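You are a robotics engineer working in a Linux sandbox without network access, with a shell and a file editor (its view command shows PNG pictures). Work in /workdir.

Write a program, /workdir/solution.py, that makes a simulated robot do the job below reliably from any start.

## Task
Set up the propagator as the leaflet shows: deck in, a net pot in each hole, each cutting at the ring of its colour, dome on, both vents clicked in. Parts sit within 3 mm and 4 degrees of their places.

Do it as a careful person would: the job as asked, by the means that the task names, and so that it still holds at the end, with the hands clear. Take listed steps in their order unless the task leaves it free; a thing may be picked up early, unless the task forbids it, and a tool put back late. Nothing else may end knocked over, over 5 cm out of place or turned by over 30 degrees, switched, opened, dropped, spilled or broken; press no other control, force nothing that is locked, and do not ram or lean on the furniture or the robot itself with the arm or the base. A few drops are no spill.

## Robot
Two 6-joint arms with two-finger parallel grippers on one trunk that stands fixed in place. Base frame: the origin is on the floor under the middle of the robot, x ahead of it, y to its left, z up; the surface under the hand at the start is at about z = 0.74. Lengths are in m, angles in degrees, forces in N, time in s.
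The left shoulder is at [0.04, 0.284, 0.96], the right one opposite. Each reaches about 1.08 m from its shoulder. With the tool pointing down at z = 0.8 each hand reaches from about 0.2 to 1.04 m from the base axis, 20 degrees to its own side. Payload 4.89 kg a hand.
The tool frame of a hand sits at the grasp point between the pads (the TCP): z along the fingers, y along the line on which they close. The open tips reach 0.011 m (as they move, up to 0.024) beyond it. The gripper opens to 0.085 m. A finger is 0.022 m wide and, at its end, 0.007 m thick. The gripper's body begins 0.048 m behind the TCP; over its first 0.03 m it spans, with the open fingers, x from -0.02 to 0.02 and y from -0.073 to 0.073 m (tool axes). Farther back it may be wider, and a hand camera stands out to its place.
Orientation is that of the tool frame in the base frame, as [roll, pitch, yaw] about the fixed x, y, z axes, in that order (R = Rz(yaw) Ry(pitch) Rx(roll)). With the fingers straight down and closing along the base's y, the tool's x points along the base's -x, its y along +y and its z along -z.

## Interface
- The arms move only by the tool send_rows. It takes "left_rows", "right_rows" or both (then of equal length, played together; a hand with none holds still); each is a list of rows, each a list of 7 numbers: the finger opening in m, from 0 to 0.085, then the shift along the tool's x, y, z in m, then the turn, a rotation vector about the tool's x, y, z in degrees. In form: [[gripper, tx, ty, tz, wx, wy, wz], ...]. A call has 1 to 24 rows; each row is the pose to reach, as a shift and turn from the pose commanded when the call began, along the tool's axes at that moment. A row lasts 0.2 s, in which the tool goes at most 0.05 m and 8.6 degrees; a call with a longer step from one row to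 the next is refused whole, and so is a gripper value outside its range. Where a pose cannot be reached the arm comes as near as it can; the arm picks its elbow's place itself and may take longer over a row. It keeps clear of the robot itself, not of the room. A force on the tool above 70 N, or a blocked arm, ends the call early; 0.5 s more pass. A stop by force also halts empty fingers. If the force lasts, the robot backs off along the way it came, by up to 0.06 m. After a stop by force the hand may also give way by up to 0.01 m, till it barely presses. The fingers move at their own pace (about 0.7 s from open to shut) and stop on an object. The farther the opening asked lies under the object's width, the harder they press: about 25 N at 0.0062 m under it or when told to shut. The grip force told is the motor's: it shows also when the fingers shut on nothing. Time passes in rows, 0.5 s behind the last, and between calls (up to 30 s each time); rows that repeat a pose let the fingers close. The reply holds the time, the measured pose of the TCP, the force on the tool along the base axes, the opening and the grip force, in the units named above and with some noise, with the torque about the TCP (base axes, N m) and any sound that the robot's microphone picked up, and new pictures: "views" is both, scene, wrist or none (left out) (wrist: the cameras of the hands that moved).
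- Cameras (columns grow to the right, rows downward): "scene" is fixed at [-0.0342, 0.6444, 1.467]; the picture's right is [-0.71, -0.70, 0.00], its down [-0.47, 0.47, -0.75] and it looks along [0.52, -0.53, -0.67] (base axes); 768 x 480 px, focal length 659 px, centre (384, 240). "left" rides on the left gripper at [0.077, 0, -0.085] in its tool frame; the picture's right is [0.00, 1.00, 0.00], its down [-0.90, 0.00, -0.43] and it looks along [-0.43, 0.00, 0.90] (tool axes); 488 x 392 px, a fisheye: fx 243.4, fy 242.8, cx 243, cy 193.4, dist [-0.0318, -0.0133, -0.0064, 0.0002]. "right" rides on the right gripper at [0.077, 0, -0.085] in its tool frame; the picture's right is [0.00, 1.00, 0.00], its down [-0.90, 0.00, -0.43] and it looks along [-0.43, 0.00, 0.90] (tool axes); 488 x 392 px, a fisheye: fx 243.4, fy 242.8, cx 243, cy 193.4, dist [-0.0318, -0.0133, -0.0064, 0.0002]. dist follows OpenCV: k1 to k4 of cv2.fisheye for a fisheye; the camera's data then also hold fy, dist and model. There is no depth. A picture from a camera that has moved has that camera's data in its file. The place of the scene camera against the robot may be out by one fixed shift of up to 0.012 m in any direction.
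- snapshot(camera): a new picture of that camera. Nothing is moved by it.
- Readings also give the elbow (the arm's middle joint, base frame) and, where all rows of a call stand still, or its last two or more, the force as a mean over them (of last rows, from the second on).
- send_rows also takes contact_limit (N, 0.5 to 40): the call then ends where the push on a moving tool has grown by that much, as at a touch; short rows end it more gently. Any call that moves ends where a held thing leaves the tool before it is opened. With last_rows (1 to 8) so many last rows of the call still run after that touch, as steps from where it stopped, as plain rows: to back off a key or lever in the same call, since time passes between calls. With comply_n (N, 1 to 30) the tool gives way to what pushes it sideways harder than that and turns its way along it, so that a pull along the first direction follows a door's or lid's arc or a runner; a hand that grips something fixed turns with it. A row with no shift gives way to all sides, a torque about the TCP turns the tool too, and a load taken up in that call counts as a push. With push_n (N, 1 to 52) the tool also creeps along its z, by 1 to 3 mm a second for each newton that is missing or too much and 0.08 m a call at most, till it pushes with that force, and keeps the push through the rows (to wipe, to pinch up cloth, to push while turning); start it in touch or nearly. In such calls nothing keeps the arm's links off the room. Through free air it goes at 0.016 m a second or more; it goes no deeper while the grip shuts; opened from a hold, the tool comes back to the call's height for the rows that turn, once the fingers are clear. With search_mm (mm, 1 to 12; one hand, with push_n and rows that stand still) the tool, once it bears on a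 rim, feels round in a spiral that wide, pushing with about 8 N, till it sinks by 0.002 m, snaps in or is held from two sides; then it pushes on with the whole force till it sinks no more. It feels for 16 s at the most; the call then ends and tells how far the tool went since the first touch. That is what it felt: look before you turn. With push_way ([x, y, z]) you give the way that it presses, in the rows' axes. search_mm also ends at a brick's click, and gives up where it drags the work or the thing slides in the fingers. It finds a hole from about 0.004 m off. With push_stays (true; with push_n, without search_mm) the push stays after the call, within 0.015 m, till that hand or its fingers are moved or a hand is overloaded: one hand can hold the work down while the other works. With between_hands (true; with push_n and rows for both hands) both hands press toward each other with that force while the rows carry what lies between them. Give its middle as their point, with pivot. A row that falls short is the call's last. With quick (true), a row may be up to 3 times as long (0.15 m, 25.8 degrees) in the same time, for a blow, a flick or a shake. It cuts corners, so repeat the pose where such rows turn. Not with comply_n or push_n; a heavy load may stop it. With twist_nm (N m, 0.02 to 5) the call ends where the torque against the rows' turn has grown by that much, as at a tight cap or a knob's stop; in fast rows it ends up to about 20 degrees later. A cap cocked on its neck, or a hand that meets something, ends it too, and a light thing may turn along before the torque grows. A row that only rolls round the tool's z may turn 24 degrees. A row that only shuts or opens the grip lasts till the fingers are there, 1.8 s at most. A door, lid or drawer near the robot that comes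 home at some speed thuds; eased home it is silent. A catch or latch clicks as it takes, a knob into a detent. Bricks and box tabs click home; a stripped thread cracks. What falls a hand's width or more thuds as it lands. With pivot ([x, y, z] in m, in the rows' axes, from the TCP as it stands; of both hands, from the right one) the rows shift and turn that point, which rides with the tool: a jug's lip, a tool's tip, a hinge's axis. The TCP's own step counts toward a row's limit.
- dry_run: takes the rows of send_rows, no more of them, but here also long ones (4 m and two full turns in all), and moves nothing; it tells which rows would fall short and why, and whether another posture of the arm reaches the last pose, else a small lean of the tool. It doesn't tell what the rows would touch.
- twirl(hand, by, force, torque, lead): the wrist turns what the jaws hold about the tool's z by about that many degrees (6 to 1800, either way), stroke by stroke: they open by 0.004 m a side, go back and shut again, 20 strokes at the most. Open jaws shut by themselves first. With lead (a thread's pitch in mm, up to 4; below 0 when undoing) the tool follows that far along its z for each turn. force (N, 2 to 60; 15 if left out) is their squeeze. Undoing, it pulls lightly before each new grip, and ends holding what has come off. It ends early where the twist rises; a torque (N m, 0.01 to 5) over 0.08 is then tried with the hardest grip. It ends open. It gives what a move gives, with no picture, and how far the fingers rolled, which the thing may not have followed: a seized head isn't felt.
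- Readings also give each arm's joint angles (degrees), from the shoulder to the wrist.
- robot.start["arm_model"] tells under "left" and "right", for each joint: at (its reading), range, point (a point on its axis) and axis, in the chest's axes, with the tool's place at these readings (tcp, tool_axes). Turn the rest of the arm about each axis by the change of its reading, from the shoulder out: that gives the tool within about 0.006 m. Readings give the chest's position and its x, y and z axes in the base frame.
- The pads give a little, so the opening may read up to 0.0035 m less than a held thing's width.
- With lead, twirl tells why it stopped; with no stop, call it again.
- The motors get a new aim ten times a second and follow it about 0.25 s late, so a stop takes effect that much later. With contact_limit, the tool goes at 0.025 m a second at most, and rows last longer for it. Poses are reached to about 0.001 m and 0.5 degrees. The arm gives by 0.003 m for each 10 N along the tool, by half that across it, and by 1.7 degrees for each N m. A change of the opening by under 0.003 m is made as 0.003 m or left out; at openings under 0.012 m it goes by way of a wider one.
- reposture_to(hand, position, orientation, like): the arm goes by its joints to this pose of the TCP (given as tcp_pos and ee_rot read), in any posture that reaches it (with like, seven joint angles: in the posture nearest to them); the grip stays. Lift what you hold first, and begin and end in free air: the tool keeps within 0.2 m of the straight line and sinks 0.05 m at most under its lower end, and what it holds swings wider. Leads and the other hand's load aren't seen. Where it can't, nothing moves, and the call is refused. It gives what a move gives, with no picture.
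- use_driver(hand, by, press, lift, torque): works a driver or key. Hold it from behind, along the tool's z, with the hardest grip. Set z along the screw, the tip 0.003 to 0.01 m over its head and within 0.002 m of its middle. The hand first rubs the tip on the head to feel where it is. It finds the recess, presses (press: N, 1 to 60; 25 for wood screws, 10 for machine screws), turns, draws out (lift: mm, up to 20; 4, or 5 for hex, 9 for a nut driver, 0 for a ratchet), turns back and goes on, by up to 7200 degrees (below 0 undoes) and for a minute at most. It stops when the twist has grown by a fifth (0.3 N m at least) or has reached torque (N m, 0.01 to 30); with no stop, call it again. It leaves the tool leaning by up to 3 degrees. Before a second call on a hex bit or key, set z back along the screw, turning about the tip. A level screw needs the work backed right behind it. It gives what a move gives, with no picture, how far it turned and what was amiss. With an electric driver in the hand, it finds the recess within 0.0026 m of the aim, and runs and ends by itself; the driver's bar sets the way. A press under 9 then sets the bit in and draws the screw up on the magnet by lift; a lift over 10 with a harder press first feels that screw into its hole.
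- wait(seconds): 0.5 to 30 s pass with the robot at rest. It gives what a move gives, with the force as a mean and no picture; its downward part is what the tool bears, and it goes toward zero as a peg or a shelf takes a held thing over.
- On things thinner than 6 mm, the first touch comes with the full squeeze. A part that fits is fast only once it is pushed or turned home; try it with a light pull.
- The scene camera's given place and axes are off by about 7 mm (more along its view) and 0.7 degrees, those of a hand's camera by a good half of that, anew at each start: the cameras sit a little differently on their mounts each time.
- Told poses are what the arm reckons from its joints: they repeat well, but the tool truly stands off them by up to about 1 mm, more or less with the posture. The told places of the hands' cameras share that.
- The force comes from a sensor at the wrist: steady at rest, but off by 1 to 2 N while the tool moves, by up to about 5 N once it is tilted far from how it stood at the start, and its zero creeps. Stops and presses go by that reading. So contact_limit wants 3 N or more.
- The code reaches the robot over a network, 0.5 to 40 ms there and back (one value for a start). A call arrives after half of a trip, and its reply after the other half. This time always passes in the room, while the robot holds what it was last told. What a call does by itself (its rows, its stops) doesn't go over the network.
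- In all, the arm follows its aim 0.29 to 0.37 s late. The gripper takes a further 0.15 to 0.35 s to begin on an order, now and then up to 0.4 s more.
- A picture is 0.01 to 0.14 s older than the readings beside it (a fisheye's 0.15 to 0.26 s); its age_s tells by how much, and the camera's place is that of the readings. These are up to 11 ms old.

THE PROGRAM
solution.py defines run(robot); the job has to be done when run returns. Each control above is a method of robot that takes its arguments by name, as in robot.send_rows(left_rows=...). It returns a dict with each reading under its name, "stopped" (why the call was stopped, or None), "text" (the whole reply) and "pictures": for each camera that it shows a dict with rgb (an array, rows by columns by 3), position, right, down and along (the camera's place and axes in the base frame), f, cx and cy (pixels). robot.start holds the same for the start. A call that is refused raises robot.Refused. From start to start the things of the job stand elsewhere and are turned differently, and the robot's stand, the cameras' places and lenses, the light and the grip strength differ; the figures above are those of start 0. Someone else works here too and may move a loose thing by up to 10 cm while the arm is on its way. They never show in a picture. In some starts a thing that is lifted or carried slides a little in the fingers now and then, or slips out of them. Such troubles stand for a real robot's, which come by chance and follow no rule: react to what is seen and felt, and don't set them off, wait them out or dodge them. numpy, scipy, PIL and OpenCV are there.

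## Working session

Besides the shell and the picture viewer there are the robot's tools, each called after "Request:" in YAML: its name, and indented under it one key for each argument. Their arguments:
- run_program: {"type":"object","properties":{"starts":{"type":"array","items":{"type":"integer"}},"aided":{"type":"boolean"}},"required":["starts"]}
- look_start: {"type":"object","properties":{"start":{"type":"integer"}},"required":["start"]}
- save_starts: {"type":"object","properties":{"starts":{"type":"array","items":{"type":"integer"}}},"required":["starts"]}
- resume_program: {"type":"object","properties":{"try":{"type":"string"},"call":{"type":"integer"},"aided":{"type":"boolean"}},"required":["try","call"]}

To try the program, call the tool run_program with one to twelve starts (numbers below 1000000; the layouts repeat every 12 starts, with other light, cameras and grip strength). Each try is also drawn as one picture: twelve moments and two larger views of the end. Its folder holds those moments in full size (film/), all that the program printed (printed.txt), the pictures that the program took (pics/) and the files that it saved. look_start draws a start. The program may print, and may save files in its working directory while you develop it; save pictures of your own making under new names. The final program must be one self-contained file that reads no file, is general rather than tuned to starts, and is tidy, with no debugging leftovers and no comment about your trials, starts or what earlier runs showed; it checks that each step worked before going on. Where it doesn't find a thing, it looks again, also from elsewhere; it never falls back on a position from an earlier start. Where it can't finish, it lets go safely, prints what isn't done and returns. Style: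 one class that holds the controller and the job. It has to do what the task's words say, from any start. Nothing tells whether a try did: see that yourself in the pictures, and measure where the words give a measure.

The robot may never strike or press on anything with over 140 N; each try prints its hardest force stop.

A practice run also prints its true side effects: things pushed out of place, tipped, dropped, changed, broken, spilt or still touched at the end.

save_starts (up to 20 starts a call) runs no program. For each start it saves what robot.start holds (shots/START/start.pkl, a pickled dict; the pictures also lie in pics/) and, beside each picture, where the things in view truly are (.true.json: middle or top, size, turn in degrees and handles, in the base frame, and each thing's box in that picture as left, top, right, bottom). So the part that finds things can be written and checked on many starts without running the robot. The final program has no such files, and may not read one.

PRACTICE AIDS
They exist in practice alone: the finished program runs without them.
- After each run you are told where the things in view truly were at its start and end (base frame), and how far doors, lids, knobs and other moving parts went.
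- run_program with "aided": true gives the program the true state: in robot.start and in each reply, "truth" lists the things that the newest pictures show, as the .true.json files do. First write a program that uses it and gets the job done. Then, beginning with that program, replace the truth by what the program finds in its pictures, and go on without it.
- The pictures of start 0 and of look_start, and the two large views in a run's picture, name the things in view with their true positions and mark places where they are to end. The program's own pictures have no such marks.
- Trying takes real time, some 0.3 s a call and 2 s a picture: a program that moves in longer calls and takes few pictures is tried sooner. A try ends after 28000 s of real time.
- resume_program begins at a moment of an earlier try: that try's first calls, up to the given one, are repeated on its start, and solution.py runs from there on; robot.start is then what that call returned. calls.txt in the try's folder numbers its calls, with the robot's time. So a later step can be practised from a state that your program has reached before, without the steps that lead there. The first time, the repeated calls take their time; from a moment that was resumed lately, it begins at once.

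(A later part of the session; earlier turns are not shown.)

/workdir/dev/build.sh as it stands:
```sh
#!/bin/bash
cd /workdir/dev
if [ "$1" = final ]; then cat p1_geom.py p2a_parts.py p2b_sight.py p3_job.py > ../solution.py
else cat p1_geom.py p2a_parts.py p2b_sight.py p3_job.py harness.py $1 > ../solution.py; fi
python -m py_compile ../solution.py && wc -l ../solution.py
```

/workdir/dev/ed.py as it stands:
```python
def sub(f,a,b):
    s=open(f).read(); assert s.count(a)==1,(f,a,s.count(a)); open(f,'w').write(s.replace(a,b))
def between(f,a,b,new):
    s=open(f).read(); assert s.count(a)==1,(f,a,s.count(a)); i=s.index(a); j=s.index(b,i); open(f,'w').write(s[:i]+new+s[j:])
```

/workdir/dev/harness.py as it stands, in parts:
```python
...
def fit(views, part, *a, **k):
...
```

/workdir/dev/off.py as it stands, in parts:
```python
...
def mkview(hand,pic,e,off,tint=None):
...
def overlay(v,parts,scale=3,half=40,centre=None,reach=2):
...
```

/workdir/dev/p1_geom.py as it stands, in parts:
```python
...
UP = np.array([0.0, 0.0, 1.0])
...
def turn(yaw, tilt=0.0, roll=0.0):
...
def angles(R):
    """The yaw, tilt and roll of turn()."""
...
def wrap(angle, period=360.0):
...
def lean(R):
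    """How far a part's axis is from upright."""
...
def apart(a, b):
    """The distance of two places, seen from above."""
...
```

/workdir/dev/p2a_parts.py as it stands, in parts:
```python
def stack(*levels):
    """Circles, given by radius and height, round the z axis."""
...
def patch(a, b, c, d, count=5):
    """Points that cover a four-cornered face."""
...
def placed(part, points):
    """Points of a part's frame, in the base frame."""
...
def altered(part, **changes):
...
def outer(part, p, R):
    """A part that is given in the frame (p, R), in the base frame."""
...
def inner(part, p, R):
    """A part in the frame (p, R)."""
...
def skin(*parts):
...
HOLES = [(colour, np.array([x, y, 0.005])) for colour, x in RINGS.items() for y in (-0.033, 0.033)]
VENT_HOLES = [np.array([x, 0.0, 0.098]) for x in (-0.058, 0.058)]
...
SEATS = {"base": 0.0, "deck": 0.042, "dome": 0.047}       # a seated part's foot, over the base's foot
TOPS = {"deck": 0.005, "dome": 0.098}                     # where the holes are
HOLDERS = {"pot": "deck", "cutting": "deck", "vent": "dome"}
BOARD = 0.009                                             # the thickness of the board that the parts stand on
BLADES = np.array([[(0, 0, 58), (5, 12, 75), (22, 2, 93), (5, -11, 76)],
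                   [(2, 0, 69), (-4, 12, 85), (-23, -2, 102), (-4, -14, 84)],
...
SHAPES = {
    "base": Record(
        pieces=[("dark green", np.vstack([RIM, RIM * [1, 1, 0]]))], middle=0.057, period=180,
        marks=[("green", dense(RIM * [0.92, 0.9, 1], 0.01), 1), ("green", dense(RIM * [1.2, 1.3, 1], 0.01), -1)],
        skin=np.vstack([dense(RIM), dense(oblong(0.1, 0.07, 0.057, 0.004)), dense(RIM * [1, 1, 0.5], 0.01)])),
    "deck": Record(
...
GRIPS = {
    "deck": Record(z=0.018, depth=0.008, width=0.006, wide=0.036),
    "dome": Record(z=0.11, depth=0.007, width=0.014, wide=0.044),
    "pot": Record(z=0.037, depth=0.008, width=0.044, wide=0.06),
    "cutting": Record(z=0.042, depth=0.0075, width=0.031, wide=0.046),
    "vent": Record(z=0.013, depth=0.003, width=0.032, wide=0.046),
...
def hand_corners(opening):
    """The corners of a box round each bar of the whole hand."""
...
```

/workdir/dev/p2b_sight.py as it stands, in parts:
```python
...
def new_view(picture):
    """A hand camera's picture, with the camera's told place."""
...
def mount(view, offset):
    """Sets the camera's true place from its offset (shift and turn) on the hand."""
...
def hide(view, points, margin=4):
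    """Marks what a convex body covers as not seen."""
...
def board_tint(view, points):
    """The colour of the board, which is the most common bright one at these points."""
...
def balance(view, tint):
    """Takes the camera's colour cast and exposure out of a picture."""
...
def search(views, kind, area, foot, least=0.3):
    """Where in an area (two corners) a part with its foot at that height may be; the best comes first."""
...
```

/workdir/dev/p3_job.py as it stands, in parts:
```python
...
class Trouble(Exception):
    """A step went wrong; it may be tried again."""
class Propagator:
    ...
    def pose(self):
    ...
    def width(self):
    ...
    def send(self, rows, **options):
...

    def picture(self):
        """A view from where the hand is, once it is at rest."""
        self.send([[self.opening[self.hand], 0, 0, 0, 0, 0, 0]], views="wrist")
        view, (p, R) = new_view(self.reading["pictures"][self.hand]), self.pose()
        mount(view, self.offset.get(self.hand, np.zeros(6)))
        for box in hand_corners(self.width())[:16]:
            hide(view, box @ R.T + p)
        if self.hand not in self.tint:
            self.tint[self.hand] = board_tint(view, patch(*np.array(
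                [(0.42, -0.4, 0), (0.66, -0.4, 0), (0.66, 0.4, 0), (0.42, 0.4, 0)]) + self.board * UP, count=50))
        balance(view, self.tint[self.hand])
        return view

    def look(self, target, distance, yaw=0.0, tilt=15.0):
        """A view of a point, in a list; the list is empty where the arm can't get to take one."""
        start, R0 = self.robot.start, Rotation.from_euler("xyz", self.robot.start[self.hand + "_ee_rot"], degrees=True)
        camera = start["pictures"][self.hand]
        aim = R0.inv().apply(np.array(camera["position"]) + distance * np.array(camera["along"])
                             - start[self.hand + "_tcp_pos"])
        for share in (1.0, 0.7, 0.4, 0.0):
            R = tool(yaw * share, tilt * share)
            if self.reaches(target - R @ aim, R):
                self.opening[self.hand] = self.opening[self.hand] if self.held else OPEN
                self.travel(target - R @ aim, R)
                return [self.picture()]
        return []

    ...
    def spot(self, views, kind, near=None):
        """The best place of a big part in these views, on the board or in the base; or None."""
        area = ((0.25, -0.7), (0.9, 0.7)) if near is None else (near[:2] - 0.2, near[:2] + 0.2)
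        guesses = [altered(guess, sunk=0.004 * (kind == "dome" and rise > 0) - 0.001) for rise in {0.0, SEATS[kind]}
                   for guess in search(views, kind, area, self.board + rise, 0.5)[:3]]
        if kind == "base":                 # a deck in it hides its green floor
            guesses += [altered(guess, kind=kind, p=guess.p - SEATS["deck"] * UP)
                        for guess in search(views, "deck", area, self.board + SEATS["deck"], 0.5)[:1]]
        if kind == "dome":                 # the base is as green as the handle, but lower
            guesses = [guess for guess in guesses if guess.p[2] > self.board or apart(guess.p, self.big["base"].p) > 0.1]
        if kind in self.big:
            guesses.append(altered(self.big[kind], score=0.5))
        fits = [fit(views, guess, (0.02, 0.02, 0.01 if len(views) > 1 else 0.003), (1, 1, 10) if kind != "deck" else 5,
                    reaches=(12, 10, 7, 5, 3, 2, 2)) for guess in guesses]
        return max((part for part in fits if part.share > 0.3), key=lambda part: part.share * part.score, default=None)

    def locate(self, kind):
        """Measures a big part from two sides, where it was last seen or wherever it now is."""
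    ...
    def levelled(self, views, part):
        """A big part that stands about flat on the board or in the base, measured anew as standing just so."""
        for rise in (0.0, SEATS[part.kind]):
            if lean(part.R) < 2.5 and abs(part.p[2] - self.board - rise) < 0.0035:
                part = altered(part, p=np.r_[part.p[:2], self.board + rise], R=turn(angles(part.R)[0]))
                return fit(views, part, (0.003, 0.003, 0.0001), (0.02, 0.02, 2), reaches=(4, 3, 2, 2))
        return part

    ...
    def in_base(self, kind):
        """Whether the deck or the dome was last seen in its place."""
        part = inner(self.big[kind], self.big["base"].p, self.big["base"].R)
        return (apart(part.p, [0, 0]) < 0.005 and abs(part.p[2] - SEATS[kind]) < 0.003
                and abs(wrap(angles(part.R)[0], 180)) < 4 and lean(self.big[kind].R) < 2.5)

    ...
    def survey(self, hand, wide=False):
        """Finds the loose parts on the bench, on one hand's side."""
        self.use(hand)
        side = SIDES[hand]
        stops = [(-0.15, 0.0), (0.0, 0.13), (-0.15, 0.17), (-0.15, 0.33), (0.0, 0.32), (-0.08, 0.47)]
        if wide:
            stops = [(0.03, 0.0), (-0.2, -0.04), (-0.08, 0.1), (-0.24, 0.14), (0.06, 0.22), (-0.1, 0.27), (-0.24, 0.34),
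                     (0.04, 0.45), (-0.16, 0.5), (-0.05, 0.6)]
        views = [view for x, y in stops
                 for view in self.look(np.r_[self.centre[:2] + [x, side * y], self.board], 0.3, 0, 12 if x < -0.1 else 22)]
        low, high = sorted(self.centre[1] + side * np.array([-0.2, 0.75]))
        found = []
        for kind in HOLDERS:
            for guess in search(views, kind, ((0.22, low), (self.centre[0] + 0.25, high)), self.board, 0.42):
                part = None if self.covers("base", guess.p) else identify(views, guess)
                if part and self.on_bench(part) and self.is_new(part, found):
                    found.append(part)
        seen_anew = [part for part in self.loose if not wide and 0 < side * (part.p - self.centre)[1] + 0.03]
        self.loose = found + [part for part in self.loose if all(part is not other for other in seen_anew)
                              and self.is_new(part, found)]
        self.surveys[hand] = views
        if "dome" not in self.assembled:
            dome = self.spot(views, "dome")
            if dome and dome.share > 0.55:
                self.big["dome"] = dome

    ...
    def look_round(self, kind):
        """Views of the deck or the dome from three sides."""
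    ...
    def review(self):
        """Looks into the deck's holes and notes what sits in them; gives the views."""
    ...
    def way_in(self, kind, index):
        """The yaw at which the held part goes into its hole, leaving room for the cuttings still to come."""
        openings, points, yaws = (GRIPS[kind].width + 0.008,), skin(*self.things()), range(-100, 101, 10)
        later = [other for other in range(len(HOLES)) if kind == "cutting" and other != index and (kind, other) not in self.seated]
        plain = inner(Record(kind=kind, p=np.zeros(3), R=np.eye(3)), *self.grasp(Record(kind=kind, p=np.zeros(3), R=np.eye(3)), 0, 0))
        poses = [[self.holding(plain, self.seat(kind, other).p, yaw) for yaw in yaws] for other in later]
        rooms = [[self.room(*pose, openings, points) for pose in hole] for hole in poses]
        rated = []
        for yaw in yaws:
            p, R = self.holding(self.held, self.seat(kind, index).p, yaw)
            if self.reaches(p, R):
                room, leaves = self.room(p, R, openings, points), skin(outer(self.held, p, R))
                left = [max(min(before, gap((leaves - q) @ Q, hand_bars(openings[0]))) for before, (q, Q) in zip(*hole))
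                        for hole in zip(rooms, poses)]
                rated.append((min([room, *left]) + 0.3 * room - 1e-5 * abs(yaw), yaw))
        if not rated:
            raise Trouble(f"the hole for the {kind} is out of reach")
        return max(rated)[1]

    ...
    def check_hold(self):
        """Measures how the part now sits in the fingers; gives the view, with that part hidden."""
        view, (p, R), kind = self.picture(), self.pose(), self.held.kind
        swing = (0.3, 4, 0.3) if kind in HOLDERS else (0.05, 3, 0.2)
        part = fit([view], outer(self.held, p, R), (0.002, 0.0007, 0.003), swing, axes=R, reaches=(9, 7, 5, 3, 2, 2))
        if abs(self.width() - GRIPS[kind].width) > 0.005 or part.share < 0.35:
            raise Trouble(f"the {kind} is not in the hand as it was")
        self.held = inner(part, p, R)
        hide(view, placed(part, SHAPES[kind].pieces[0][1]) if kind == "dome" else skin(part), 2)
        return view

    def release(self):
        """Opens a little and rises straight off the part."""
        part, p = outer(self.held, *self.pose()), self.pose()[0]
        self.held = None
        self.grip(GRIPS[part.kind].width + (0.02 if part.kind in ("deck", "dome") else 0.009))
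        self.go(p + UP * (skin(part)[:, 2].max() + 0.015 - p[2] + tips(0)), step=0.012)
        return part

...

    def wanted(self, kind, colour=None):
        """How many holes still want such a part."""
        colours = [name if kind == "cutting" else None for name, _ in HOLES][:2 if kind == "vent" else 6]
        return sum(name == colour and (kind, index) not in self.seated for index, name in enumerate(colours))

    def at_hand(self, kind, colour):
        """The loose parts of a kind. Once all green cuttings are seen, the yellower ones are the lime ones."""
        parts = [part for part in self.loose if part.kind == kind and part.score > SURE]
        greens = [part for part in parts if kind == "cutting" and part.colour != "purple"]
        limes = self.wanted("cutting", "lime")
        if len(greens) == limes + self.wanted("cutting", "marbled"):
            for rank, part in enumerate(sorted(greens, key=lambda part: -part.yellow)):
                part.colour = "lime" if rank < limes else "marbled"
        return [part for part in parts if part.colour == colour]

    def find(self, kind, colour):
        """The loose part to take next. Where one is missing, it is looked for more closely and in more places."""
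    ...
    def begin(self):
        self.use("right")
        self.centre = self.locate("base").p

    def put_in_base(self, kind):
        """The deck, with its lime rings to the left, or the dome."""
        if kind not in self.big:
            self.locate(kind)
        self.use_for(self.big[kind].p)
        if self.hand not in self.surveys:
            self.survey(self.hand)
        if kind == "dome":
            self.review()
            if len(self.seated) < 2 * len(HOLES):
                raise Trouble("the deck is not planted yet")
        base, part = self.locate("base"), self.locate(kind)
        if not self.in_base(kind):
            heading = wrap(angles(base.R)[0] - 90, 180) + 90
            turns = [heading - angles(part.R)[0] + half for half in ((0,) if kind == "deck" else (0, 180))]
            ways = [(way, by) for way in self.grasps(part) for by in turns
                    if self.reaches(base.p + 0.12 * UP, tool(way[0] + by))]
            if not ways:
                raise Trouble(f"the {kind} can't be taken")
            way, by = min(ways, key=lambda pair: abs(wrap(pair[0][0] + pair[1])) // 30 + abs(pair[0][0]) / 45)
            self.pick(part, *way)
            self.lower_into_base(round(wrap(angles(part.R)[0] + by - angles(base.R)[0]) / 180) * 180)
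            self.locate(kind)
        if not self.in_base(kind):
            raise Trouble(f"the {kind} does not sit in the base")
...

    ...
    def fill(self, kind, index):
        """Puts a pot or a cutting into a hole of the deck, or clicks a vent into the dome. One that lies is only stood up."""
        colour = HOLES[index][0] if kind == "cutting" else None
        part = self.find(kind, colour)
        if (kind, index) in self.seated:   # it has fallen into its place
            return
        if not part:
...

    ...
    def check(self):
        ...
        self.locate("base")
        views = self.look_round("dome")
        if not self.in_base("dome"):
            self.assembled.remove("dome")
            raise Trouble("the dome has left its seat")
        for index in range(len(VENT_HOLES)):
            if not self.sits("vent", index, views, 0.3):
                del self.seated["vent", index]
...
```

Request:
resume_program:
  try: "011_start4"
  call: 289
  aided: true

```text
start 4: the program ran to its end; ended at 1372 s after 442 calls; force stops 0; side effects: none; picture: runs/013_start4/film.png
truly, at the start (base frame, m): green propagator base middle [0.59, -0.01, 0.777], turned -90.0 degrees; grey cell deck middle [0.595, -0.275, 0.762], turned -90.0 degrees; black net pot middle [0.418, 0.404, 0.768], turned 108.0 degrees; lime cutting middle [0.435, -0.203, 0.801], turned 0.0 degrees; black net pot middle [0.435, 0.336, 0.768], turned 67.0 degrees; lime cutting middle [0.47, -0.415, 0.801], turned -31.0 degrees; black net pot middle [0.375, 0.248, 0.768], turned -15.0 degrees; marbled cutting middle [0.38, -0.063, 0.801], turned -79.0 degrees; black net pot middle [0.442, 0.125, 0.768], turned 176.0 degrees; marbled cutting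 middle [0.382, -0.273, 0.801], turned 49.0 degrees; black net pot middle [0.372, 0.103, 0.768], turned -125.0 degrees; purple cutting middle [0.468, -0.123, 0.801], turned -40.0 degrees; black net pot middle [0.435, 0.06, 0.768], turned -90.0 degrees; purple cutting middle [0.473, -0.292, 0.801], turned 156.0 degrees; clear propagator dome middle [0.616, 0.26, 0.809], turned 51.0 degrees; orange air vent middle [0.46, -0.008, 0.758], turned -90.0 degrees
truly, at the end (base frame, m): green propagator base middle [0.59, -0.01, 0.777], turned -90.0 degrees; grey cell deck middle [0.589, -0.01, 0.804], turned -90.0 degrees; black net pot middle [0.556, -0.069, 0.779], turned 86.0 degrees; lime cutting middle [0.622, 0.051, 0.816], turned 36.0 degrees; black net pot middle [0.622, -0.069, 0.779], turned -38.0 degrees; lime cutting middle [0.557, 0.052, 0.816], turned 0.0 degrees; black net pot middle [0.556, -0.009, 0.779], turned -73.0 degrees; marbled cutting middle [0.622, -0.008, 0.816], turned -36.0 degrees; black net pot middle [0.556, 0.052, 0.779], turned 70.0 degrees; marbled cutting middle [0.555, -0.008, 0.816], turned -42.0 degrees; black net pot middle [0.622, -0.009, 0.779], turned -179.0 degrees; purple cutting middle [0.622, -0.069, 0.816], turned -59.0 degrees; black net pot middle [0.622, 0.051, 0.779], turned 6.0 degrees; purple cutting middle [0.556, -0.07, 0.816], turned -147.0 degrees; clear propagator dome middle [0.59, -0.009, 0.856], turned 90.0 degrees; orange air vent middle [0.59, -0.067, 0.897], turned -69.0 degrees
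True ['stopped', 'text', 'time_s', 'left_tcp_pos', 'left_ee_rot', 'left_wrist_force', 'left_mean force', 'left_torque', 'left_gripper_width', 'left_finger_force', 'left_joint angles', 'left_elbow', 'right_tcp_pos', 'right_ee_rot', 'right_wrist_force', 'right_mean force', 'right_torque', 'right_gripper_width', 'right_finger_force', 'right_joint angles', 'right_elbow', "right joints allow a turn about the tool's z of", 'chest position', 'chest axes', 'truth', 'pictures', 'arm_model']
the last look: the base is not to be seen
the last look: the base is not to be seen
the last look: the base is not to be seen
the last look: the base is not to be seen
the last look: the base is not to be seen
the last look: the base is not to be seen
the last look: the base is not to be seen
the last look: the base is not to be seen
the last look: the base is not to be seen
the last look: the base is not to be seen
Not done: the last look
```

```bash
cd /workdir/runs/013_start4; ls; sed -n '/put_in_base dome/,$p' dbg.txt | grep -v "sits(\|^        fit\|review" | cut -c1-210 | head -75
```

```text
calls.txt
dbg.txt
film
film.png
log.pkl
pics
printed.txt
solution.py
[35 580s] > right put_in_base dome
  [41] locate(dome) = <dome [615.2, 261.7, 749.8] y51.0 l0.0 s0.96 err[-0.8, 1.7, 0.8] t0> 
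  [54] calibrate() = <deck [587.4, -9.4, 791.2] y89.9 l0.6 s0.77 err[-1.6, 0.5, 0.7] t0> off [-0.9, 0.6, 7.0, -2.4, 6.6, 1.0] board 0.7498
  [66] survey(left) = None 
        <pot [571.8, 624.1, 780.4] y-179.1 l135.6 s0.52> 0.52
        <vent [457.7, -7.2, 749.8] y-0.1 l0.0 s0.87 err[-2.3, 0.8, 1.3] t0> 1.21
        <vent [401.7, -7.2, 749.8] y0.0 l0.0 s0.78> 1.09
        <dome [613.8, 260.5, 749.2] y51.0 l0.2 s0.90 err[-2.0, 0.5, 0.2] t0> 0.97
    [70] locate(deck) = <deck [587.3, -9.5, 791.7] y89.9 l0.0 s0.78 err[-1.7, 0.5, 1.2] t0> 
  [80] locate(base) = <base [588.7, -9.4, 749.8] y90.0 l0.0 s0.88 err[-1.3, 0.6, 1.3] t0> 
  [84] locate(dome) = <dome [614.0, 260.5, 749.8] y50.9 l0.0 s0.97 err[-2.0, 0.5, 0.8] t0> 
  [84 672s] > left pick <dome [614.0, 260.5, 749.8] y50.9 l0.0 s0.97 err[-2.0, 0.5, 0.8] t0> 50.89 0.003776
      fit s0.90 d[-0.1, 0.0, -0.3]
    [90] lower() = True [615.2, 260.1, 876.2] f[0.2, -0.2, 0.7] t[0.06, 0.02, -0.01]
  [92] pick() = None held <dome [0.1, 0.0, 126.7] y180.0 l179.8 s0.90> w14.1 -> <dome [615.3, 259.4, 780.1] y51.0 l0.3 s0.90 err[-1.0, -0.4, 1.1] t0>
      fit s0.79 d[-1.9, 1.4, -0.9]
  [95] check_hold() = view held <dome [-1.3, 1.9, 127.6] y180.0 l179.8 s0.79> w14.1 -> <dome [586.1, -8.9, 882.8] y89.7 l0.3 s0.79 err[-2.9, 0.4, -0.2] t0>
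      fit s0.99 d[-0.6, -0.1, -0.0]
  [95] follow(base) = True 
    [98] lower() = True [589.6, -9.9, 923.7] f[0.6, -0.6, 0.1] t[0.17, 0.02, 0.02]
  [98] ease_in() = True 
  [100] release() = <dome [587.5, -8.9, 796.1] y89.8 l0.1 s0.79 err[-2.4, 1.1, 0.1] t0> 
  [104] locate(dome) = <dome [588.2, -9.4, 796.8] y89.1 l0.0 s0.86 err[-1.8, 0.6, 0.8] t0> 
[104 707s] > left fill vent 0
  [118] survey(right) = None 
        <pot [689.2, 43.2, 745.3] y2.0 l18.1 s0.62> 0.62
        <pot [643.9, -710.2, 768.8] y46.4 l98.0 s0.61> 0.61
        <vent [459.5, -6.2, 749.8] y-0.0 l0.0 s0.82 err[-0.5, 1.8, 1.3] t0> 1.15
        <vent [403.5, -6.4, 749.8] y0.1 l0.0 s0.83> 1.16
        <pot [571.8, 624.1, 780.4] y-179.1 l135.6 s0.52> 0.52
        <dome [588.2, -9.4, 796.8] y89.1 l0.0 s0.86 err[-1.8, 0.6, 0.8] t0> 0.99
  [118 730s] > right pick <vent [459.5, -6.2, 749.8] y-0.0 l0.0 s0.82 err[-0.5, 1.8, 1.3] t0> 40 0
      fit s1.00 d[0.3, -0.3, 0.0]
    [123] lower() = True [459.9, -6.4, 784.1] f[0.9, 0.6, -0.6] t[-0.09, 0.11, 0.0]
  [125] pick(40) = None held <vent [0.1, -0.0, 34.4] y-139.9 l179.7 s1.00> w31.5 -> <vent [459.3, -6.7, 779.1] y-0.2 l0.0 s1.00 err[0.3, 0.3, 0.6] t1>
  [125] way_in(vent 0) = 60 
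      fit s1.00 d[0.1, 1.2, 0.7]
  [128] check_hold() = view held <vent [-1.0, 0.4, 33.7] y-139.9 l177.7 s1.00> w31.5 -> <vent [587.5, -66.6, 932.5] y20.0 l2.2 s1.00 err[0.3, 1.1, 1.0] t1>
      fit s0.00 d[0.0, 0.0, 0.0]
  [128] follow(dome) = False 
  [136] locate(dome) = <dome [589.5, -8.4, 800.5] y89.3 l0.5 s0.60 err[-1.1, 1.6, 4.5] t0> 
  [136] way_in(vent 0) = 60 
      fit s0.96 d[-0.2, 0.1, -0.2]
  [138] check_hold() = view held <vent [-1.0, 0.7, 33.9] y-139.8 l177.4 s0.96> w31.5 -> <vent [586.4, -66.1, 936.3] y19.6 l0.4 s0.96 err[0.4, 1.8, 1.8] t2>
      fit s0.00 d[0.0, 0.0, 0.0]
  [138] follow(dome) = False 
  [142] locate(dome) = <dome [589.7, -8.4, 796.8] y91.7 l0.0 s0.59 err[-0.3, 1.6, 0.8] t0> 
      [145] STOPPED  8 (right hand): the force on the tool changed by as much as  [ 0.592  -0.0665  0.9237] [-0.5  1.2  0.4]
    [145] lower() = True [592.0, -66.5, 923.7] f[-0.5, 1.2, 0.4] t[-0.2, -0.01, 0.02]
      [146] STOPPED  12 (right hand): the force on the tool changed by as much as [ 0.5917 -0.0666  0.9222] [ 0.1  0.8 -0.2]
      [146] heard snap [ 0.5917 -0.0666  0.9222] [ 0.1  0.8 -0.2]
  [146] click() = None [591.7, -66.6, 922.2]
  [148] release() = <vent [591.0, -66.8, 888.3] y20.1 l0.4 s0.96 err[-0.1, 1.2, 0.8] t0> 
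[148 786s] > right fill vent 1
  [148 786s] > right pick <vent [403.5, -6.4, 749.8] y0.1 l0.0 s0.83> 60 0
      fit s1.00 d[0.6, 0.1, 0.0]
    [154] lower() = True [404.1, -6.0, 783.0] f[0.5, 0.7, -0.1] t[-0.11, 0.08, 0.01]
  [156] pick(60) = None held <vent [0.1, 0.0, 33.2] y-120.0 l179.6 s1.00> w31.5 -> <vent [403.6, -6.5, 779.9] y0.0 l0.0 s1.00>
  [156] way_in(vent 1) = 60 
      fit s1.00 d[-0.3, 0.9, 0.7]
  [159] check_hold() = view held <vent [-0.6, 0.8, 32.5] y-120.0 l177.5 s1.00> w31.5 -> <vent [587.4, 50.1, 930.6] y0.0 l2.1 s1.00>
      fit s0.81 d[1.0, 0.4, -0.0]
  [159] follow(dome) = True 
      [162] STOPPED  8 (right hand): the force on the tool changed by as much as  [0.5906 0.0505 0.9272] [-0.1  0.7  0. ]
    [162] lower() = False [590.6, 50.5, 927.2] f[-0.1, 0.7, 0.0] t[-0.11, 0.0, 0.0]
      [163] STOPPED  2 (right hand): it sank and bears again, or is held from two [0.5908 0.0506 0.9208] [0.4 0.5 1.1]
      [163] heard snap [0.5908 0.0506 0.9208] [0.4 0.5 1.1]
  [163] click() = None [590.8, 50.6, 920.8]
  [165] release() = <vent [590.3, 50.2, 888.3] y-0.0 l0.8 s1.00> 
  [189] !! locate: the base is not to be seen
[189] !! check: the base is not to be seen
[189 869s] > right recover 
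  [223] !! locate: the base is not to be seen
[223] !! check: the base is not to be seen
[223 936s] > right recover 
```

```bash
cd /workdir/dev; export OMP_NUM_THREADS=1 OPENBLAS_NUM_THREADS=1; cat > data.py <<'E'
import pickle, cv2, json, glob, os, numpy as np
def pics(run):
    """[(number, hand, picture dict)] from the pics folder"""
    out=[]
    for f in sorted(glob.glob(run+'/pics/*.json')):
        if f.endswith('.true.json'): continue
        b=os.path.basename(f)[:-5]; n,h=b.split('_')[:2]
        d=json.load(open(f)); d['file']=f[:-5]+'.png'; out.append((int(n),h,d))
    return sorted(out,key=lambda t:t[0])
def rd(d):
    if 'rgb' not in d: d['rgb']=cv2.imread(d['file'])[...,::-1].copy()
    return d
def load(path):
    """the calls of a run; pictures get their file (matched by camera place, in order)"""
    if not path.endswith('.pkl'): path=glob.glob('/workdir/runs/'+path+'*')[0]+'/log.pkl'
    out=[]; P=pics(os.path.dirname(path)); k=0
    with open(path,'rb') as f:
        while True:
            try: name,kw,e=pickle.load(f)
            except EOFError: break
            for c,p in e.get('pictures',{}).items():
                if 'rgb' in p: p['rgb']=cv2.imdecode(p['rgb'],1)
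                else:
                    m=[j for j,(n,h,d) in enumerate(P) if h==c and np.allclose(d['position'],p['position'],atol=1e-6) and d.get('age_s')==p.get('age_s')]
                    m=[j for j in m if j>=k] or m
                    if m: p['file']=P[m[0]][2]['file']; k=m[0]
            out.append((name,kw,e))
    return out
def montage(ims,cols,path,scale=1.0):
    ims=[np.asarray(i) for i in ims]; ims=[np.stack([i]*3,-1) if i.ndim==2 else i for i in ims]
    h=max(i.shape[0] for i in ims); w=max(i.shape[1] for i in ims); rows=(len(ims)+cols-1)//cols
    M=np.zeros((rows*h,cols*w,3),np.uint8)
    for k,i in enumerate(ims): M[k//cols*h:k//cols*h+i.shape[0],k%cols*w:k%cols*w+i.shape[1]]=np.clip(i,0,255)
    if scale!=1: M=cv2.resize(M,None,fx=scale,fy=scale,interpolation=cv2.INTER_AREA if scale<1 else cv2.INTER_CUBIC)
    cv2.imwrite(path,M[...,::-1])
E
cat >> off.py <<'E'
import re
class Run:
    """views of a logged run by harness call number"""
    def __init__(s,name):
        s.L=load(name); s.dir=glob.glob('/workdir/runs/'+name+'*')[0]; s.off={}; s.tint={}
        for m in re.finditer(r'\[(\d+)\] calibrate\(\).* off \[(.*)\] board (\S+)',open(s.dir+'/dbg.txt').read()):
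            n=int(m[1]); h=list(s.L[n][2]['pictures'])[0]; s.off[h]=np.array(eval(m[2]))/1000; s.board=float(m[3])
        s.shots=[i for i,(n,k,e) in enumerate(s.L) if n=='send_rows' and e.get('pictures')]
    def hand(s,i): return list(s.L[i][2]['pictures'])[0]
    def view(s,i):
        h=s.hand(i); e=s.L[i][2]
        if h not in s.tint:
            j=next(j for j in s.shots if s.hand(j)==h); s.tint[h]=mkview(h,rd(s.L[j][2]['pictures'][h]),s.L[j][2],np.zeros(6)).tint
        v=mkview(h,rd(e['pictures'][h]),e,s.off.get(h,np.zeros(6)),s.tint[h])
        v.tcp=np.array(e[h+'_tcp_pos']); v.tool=Rotation.from_euler('xyz',e[h+'_ee_rot'],degrees=True).as_matrix(); return v
    def views(s,a,b): return [s.view(i) for i in s.shots if a<=i<=b]
    def truth(s,i,word=''): 
        while not s.L[i][2].get('truth'): i-=1
        return [t for t in s.L[i][2]['truth'] if word in t['name']]
def img(v): return np.clip(v.rgb*200,0,255)
E
cat > u7.py <<'E'
from off import *
r=Run('013')
dome=Record(kind='dome',p=np.array([.5895,-.0084,.7968]),R=turn(90),sunk=.003)
ids=[102,104,128,130,159,167]
print([i for i in r.shots if 100<i<172])
montage([overlay(r.view(i),[dome],1.6,150,centre=(243,190)) for i in ids],3,'/tmp/a.png')
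E
timeout 300 python u7.py
```

```text
[102, 104, 107, 110, 112, 114, 116, 118, 121, 128, 130, 132, 134, 136, 138, 140, 142, 152, 159, 167, 169, 171]
```

View /tmp/a.png

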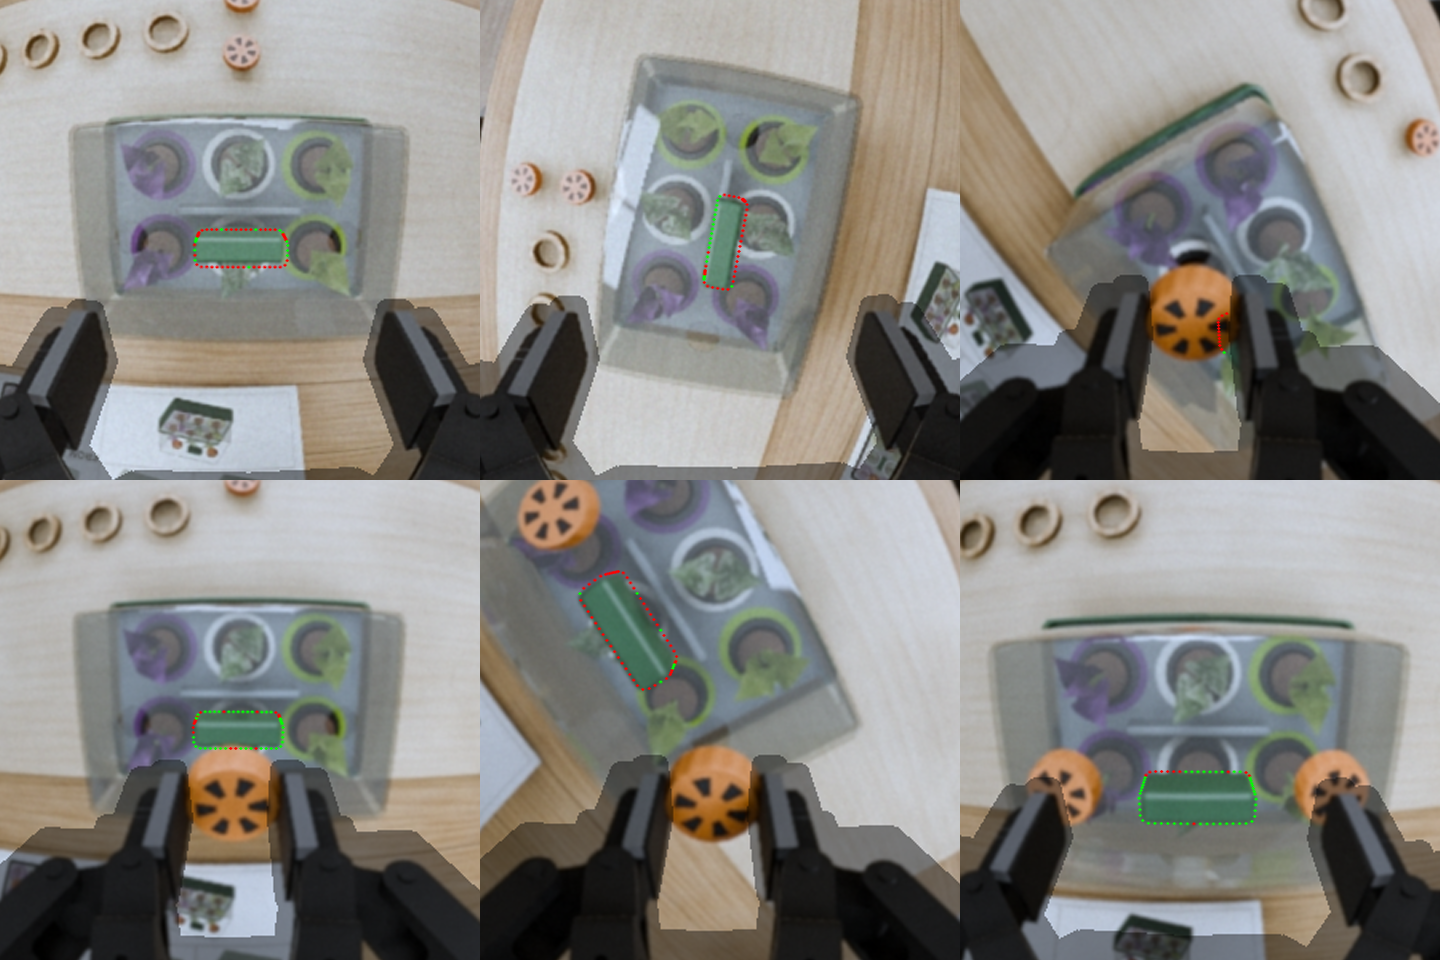

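```bash
cd /workdir/dev; python - <<'E'
from ed import *
f='p3_job.py'
between(f,'    def picture(self):','    def look(self','''    def picture(self, load=False):
        """A view from where the hand is, once it is at rest. It leaves out the fingers and, unless wanted, their load."""
        self.send([[self.opening[self.hand], 0, 0, 0, 0, 0, 0]], views="wrist")
        view, (p, R) = new_view(self.reading["pictures"][self.hand]), self.pose()
        mount(view, self.offset.get(self.hand, np.zeros(6)))
        for box in hand_corners(self.width())[:16]:
            hide(view, box @ R.T + p)
        if self.hand not in self.tint:
            self.tint[self.hand] = board_tint(view, patch(*np.array(
                [(0.42, -0.4, 0), (0.66, -0.4, 0), (0.66, 0.4, 0), (0.42, 0.4, 0)]) + self.board * UP, count=50))
        balance(view, self.tint[self.hand])
        if self.held and not load:
            self.hide_load(view)
        return view

    def hide_load(self, view):
        part = outer(self.held, *self.pose())
        hide(view, placed(part, SHAPES["dome"].pieces[0][1]) if part.kind == "dome" else skin(part), 2)

''')
between(f,'        view, (p, R), kind = self.picture(), self.pose(), self.held.kind','    def release','''        view, (p, R), kind = self.picture(load=True), self.pose(), self.held.kind
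        before, shift = outer(self.held, p, R), (0.002, 0.0007, 0.003)
        part = fit([view], before, shift, (0.05, 4, 0.2), axes=R, reaches=(9, 7, 5, 3, 2, 2))
        if kind in HOLDERS and lean(before.R.T @ part.R) < 3:          # too little to tell on so small a part
            part = fit([view], before, shift, 0.05, axes=R, reaches=(9, 7, 5, 3, 2, 2))
        if abs(self.width() - GRIPS[kind].width) > 0.005 or part.share < 0.35:
            raise Trouble(f"the {kind} is not in the hand as it was")
        self.held = inner(part, p, R)
        self.hide_load(view)
        return view

''')
sub(f,'''                part = altered(part, p=np.r_[part.p[:2], self.board + rise], R=turn(angles(part.R)[0]))
                return fit(views, part, (0.003, 0.003, 0.0001), (0.02, 0.02, 2), reaches=(4, 3, 2, 2))
''','''                yaw, swing = angles(part.R)[0], 2.0
                if rise and abs(off := wrap(yaw - angles(self.big["base"].R)[0], 180)) < 2.5:
                    yaw, swing = yaw - off, 0.25
                part = altered(part, p=np.r_[part.p[:2], self.board + rise], R=turn(yaw))
                return fit(views, part, (0.003, 0.003, 0.0001), (0.02, 0.02, swing), reaches=(4, 3, 2, 2))
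''')
sub(f,'''abs(part.p[2] - self.board - rise) < 0.0035:''','''abs(part.p[2] - self.board - rise) < 0.004:''')
sub(f,'''        for kind in HOLDERS:
            for guess in search(views, kind, ((0.22''','''        for kind in {kind: None for kind, _ in PLACES if (kind, _) not in self.seated}:
            for guess in search(views, kind, ((0.22''')
sub(f,'''        for kind in {kind: None for kind, _ in PLACES if (kind, _) not in self.seated}:
''','''        for kind in sorted({kind for kind, index in PLACES if (kind, index) not in self.seated}):
''')
between(f,'    def wanted(self','    def at_hand','''    def wanted(self, kind, colour):
        """How many holes still want such a part."""
        return sum(place[0] == kind and name == colour and place not in self.seated for place, name in PLACES.items())

''')
sub(f,'''        colour = HOLES[index][0] if kind == "cutting" else None
        part = self.find(kind, colour)
''','''        part = self.find(kind, PLACES[kind, index])
''')
sub('p2a_parts.py','HOLDERS = {"pot": "deck", "cutting": "deck", "vent": "dome"}','''HOLDERS = {"pot": "deck", "cutting": "deck", "vent": "dome"}
PLACES = {(kind, index): HOLES[index][0] if kind == "cutting" else None      # with the colour that each one wants
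          for kind, holes in (("pot", HOLES), ("cutting", HOLES), ("vent", VENT_HOLES)) for index in range(len(holes))}''')
sub(f,'''                rated.append((min([room, *left]) + 0.3 * room - 1e-5 * abs(yaw), yaw))''',
'''                sees = 0.05 * min(R[:, 0] @ (self.big["dome"].p - p) * (1 - abs(R[2, 0])), 0.05) if kind == "vent" else 0
                rated.append((min([room, *left]) + 0.3 * room + sees - 1e-5 * abs(yaw), yaw))''')
sub(f,'''R[:, 0] @ (self.big["dome"].p - p) * (1 - abs(R[2, 0]))''','''R[:2, 0] @ (self.big["dome"].p - p)[:2]''')
sub(f,'''leaving room for the cuttings still to come."""''','''leaving room for the cuttings still to come.

        A vent goes in with the camera over the dome's handle.
        """''')
between(f,'        if kind == "dome":\n            self.review()','            heading = wrap(','''        part = self.locate(kind)
        if kind == "deck" or apart(part.p, self.big["base"].p) > 0.12:  # the dome does not hide the base
            if kind == "dome" and self.review() and len(self.seated) < 2 * len(HOLES):
                raise Trouble("the deck is not planted yet")
            self.locate("base")
        if not self.in_base(kind):
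            base = self.big["base"]
''')
between(f,'        self.locate("base")\n        views = self.look_round("dome")','        for index in range(len(VENT_HOLES)):\n            if not self.sits','''        views = self.look_round("dome")
        if not self.in_base("dome"):
            self.assembled.remove("dome")
            raise Trouble("the dome has left its seat")
''')
sub(f,'''        return (apart(part.p, [0, 0]) < 0.005 and abs(part.p[2] - SEATS[kind]) < 0.003''','''        return (apart(part.p, [0, 0]) < 0.006 and abs(part.p[2] - SEATS[kind]) < 0.004''')
E
./build.sh
```

```text
1379 ../solution.py
```

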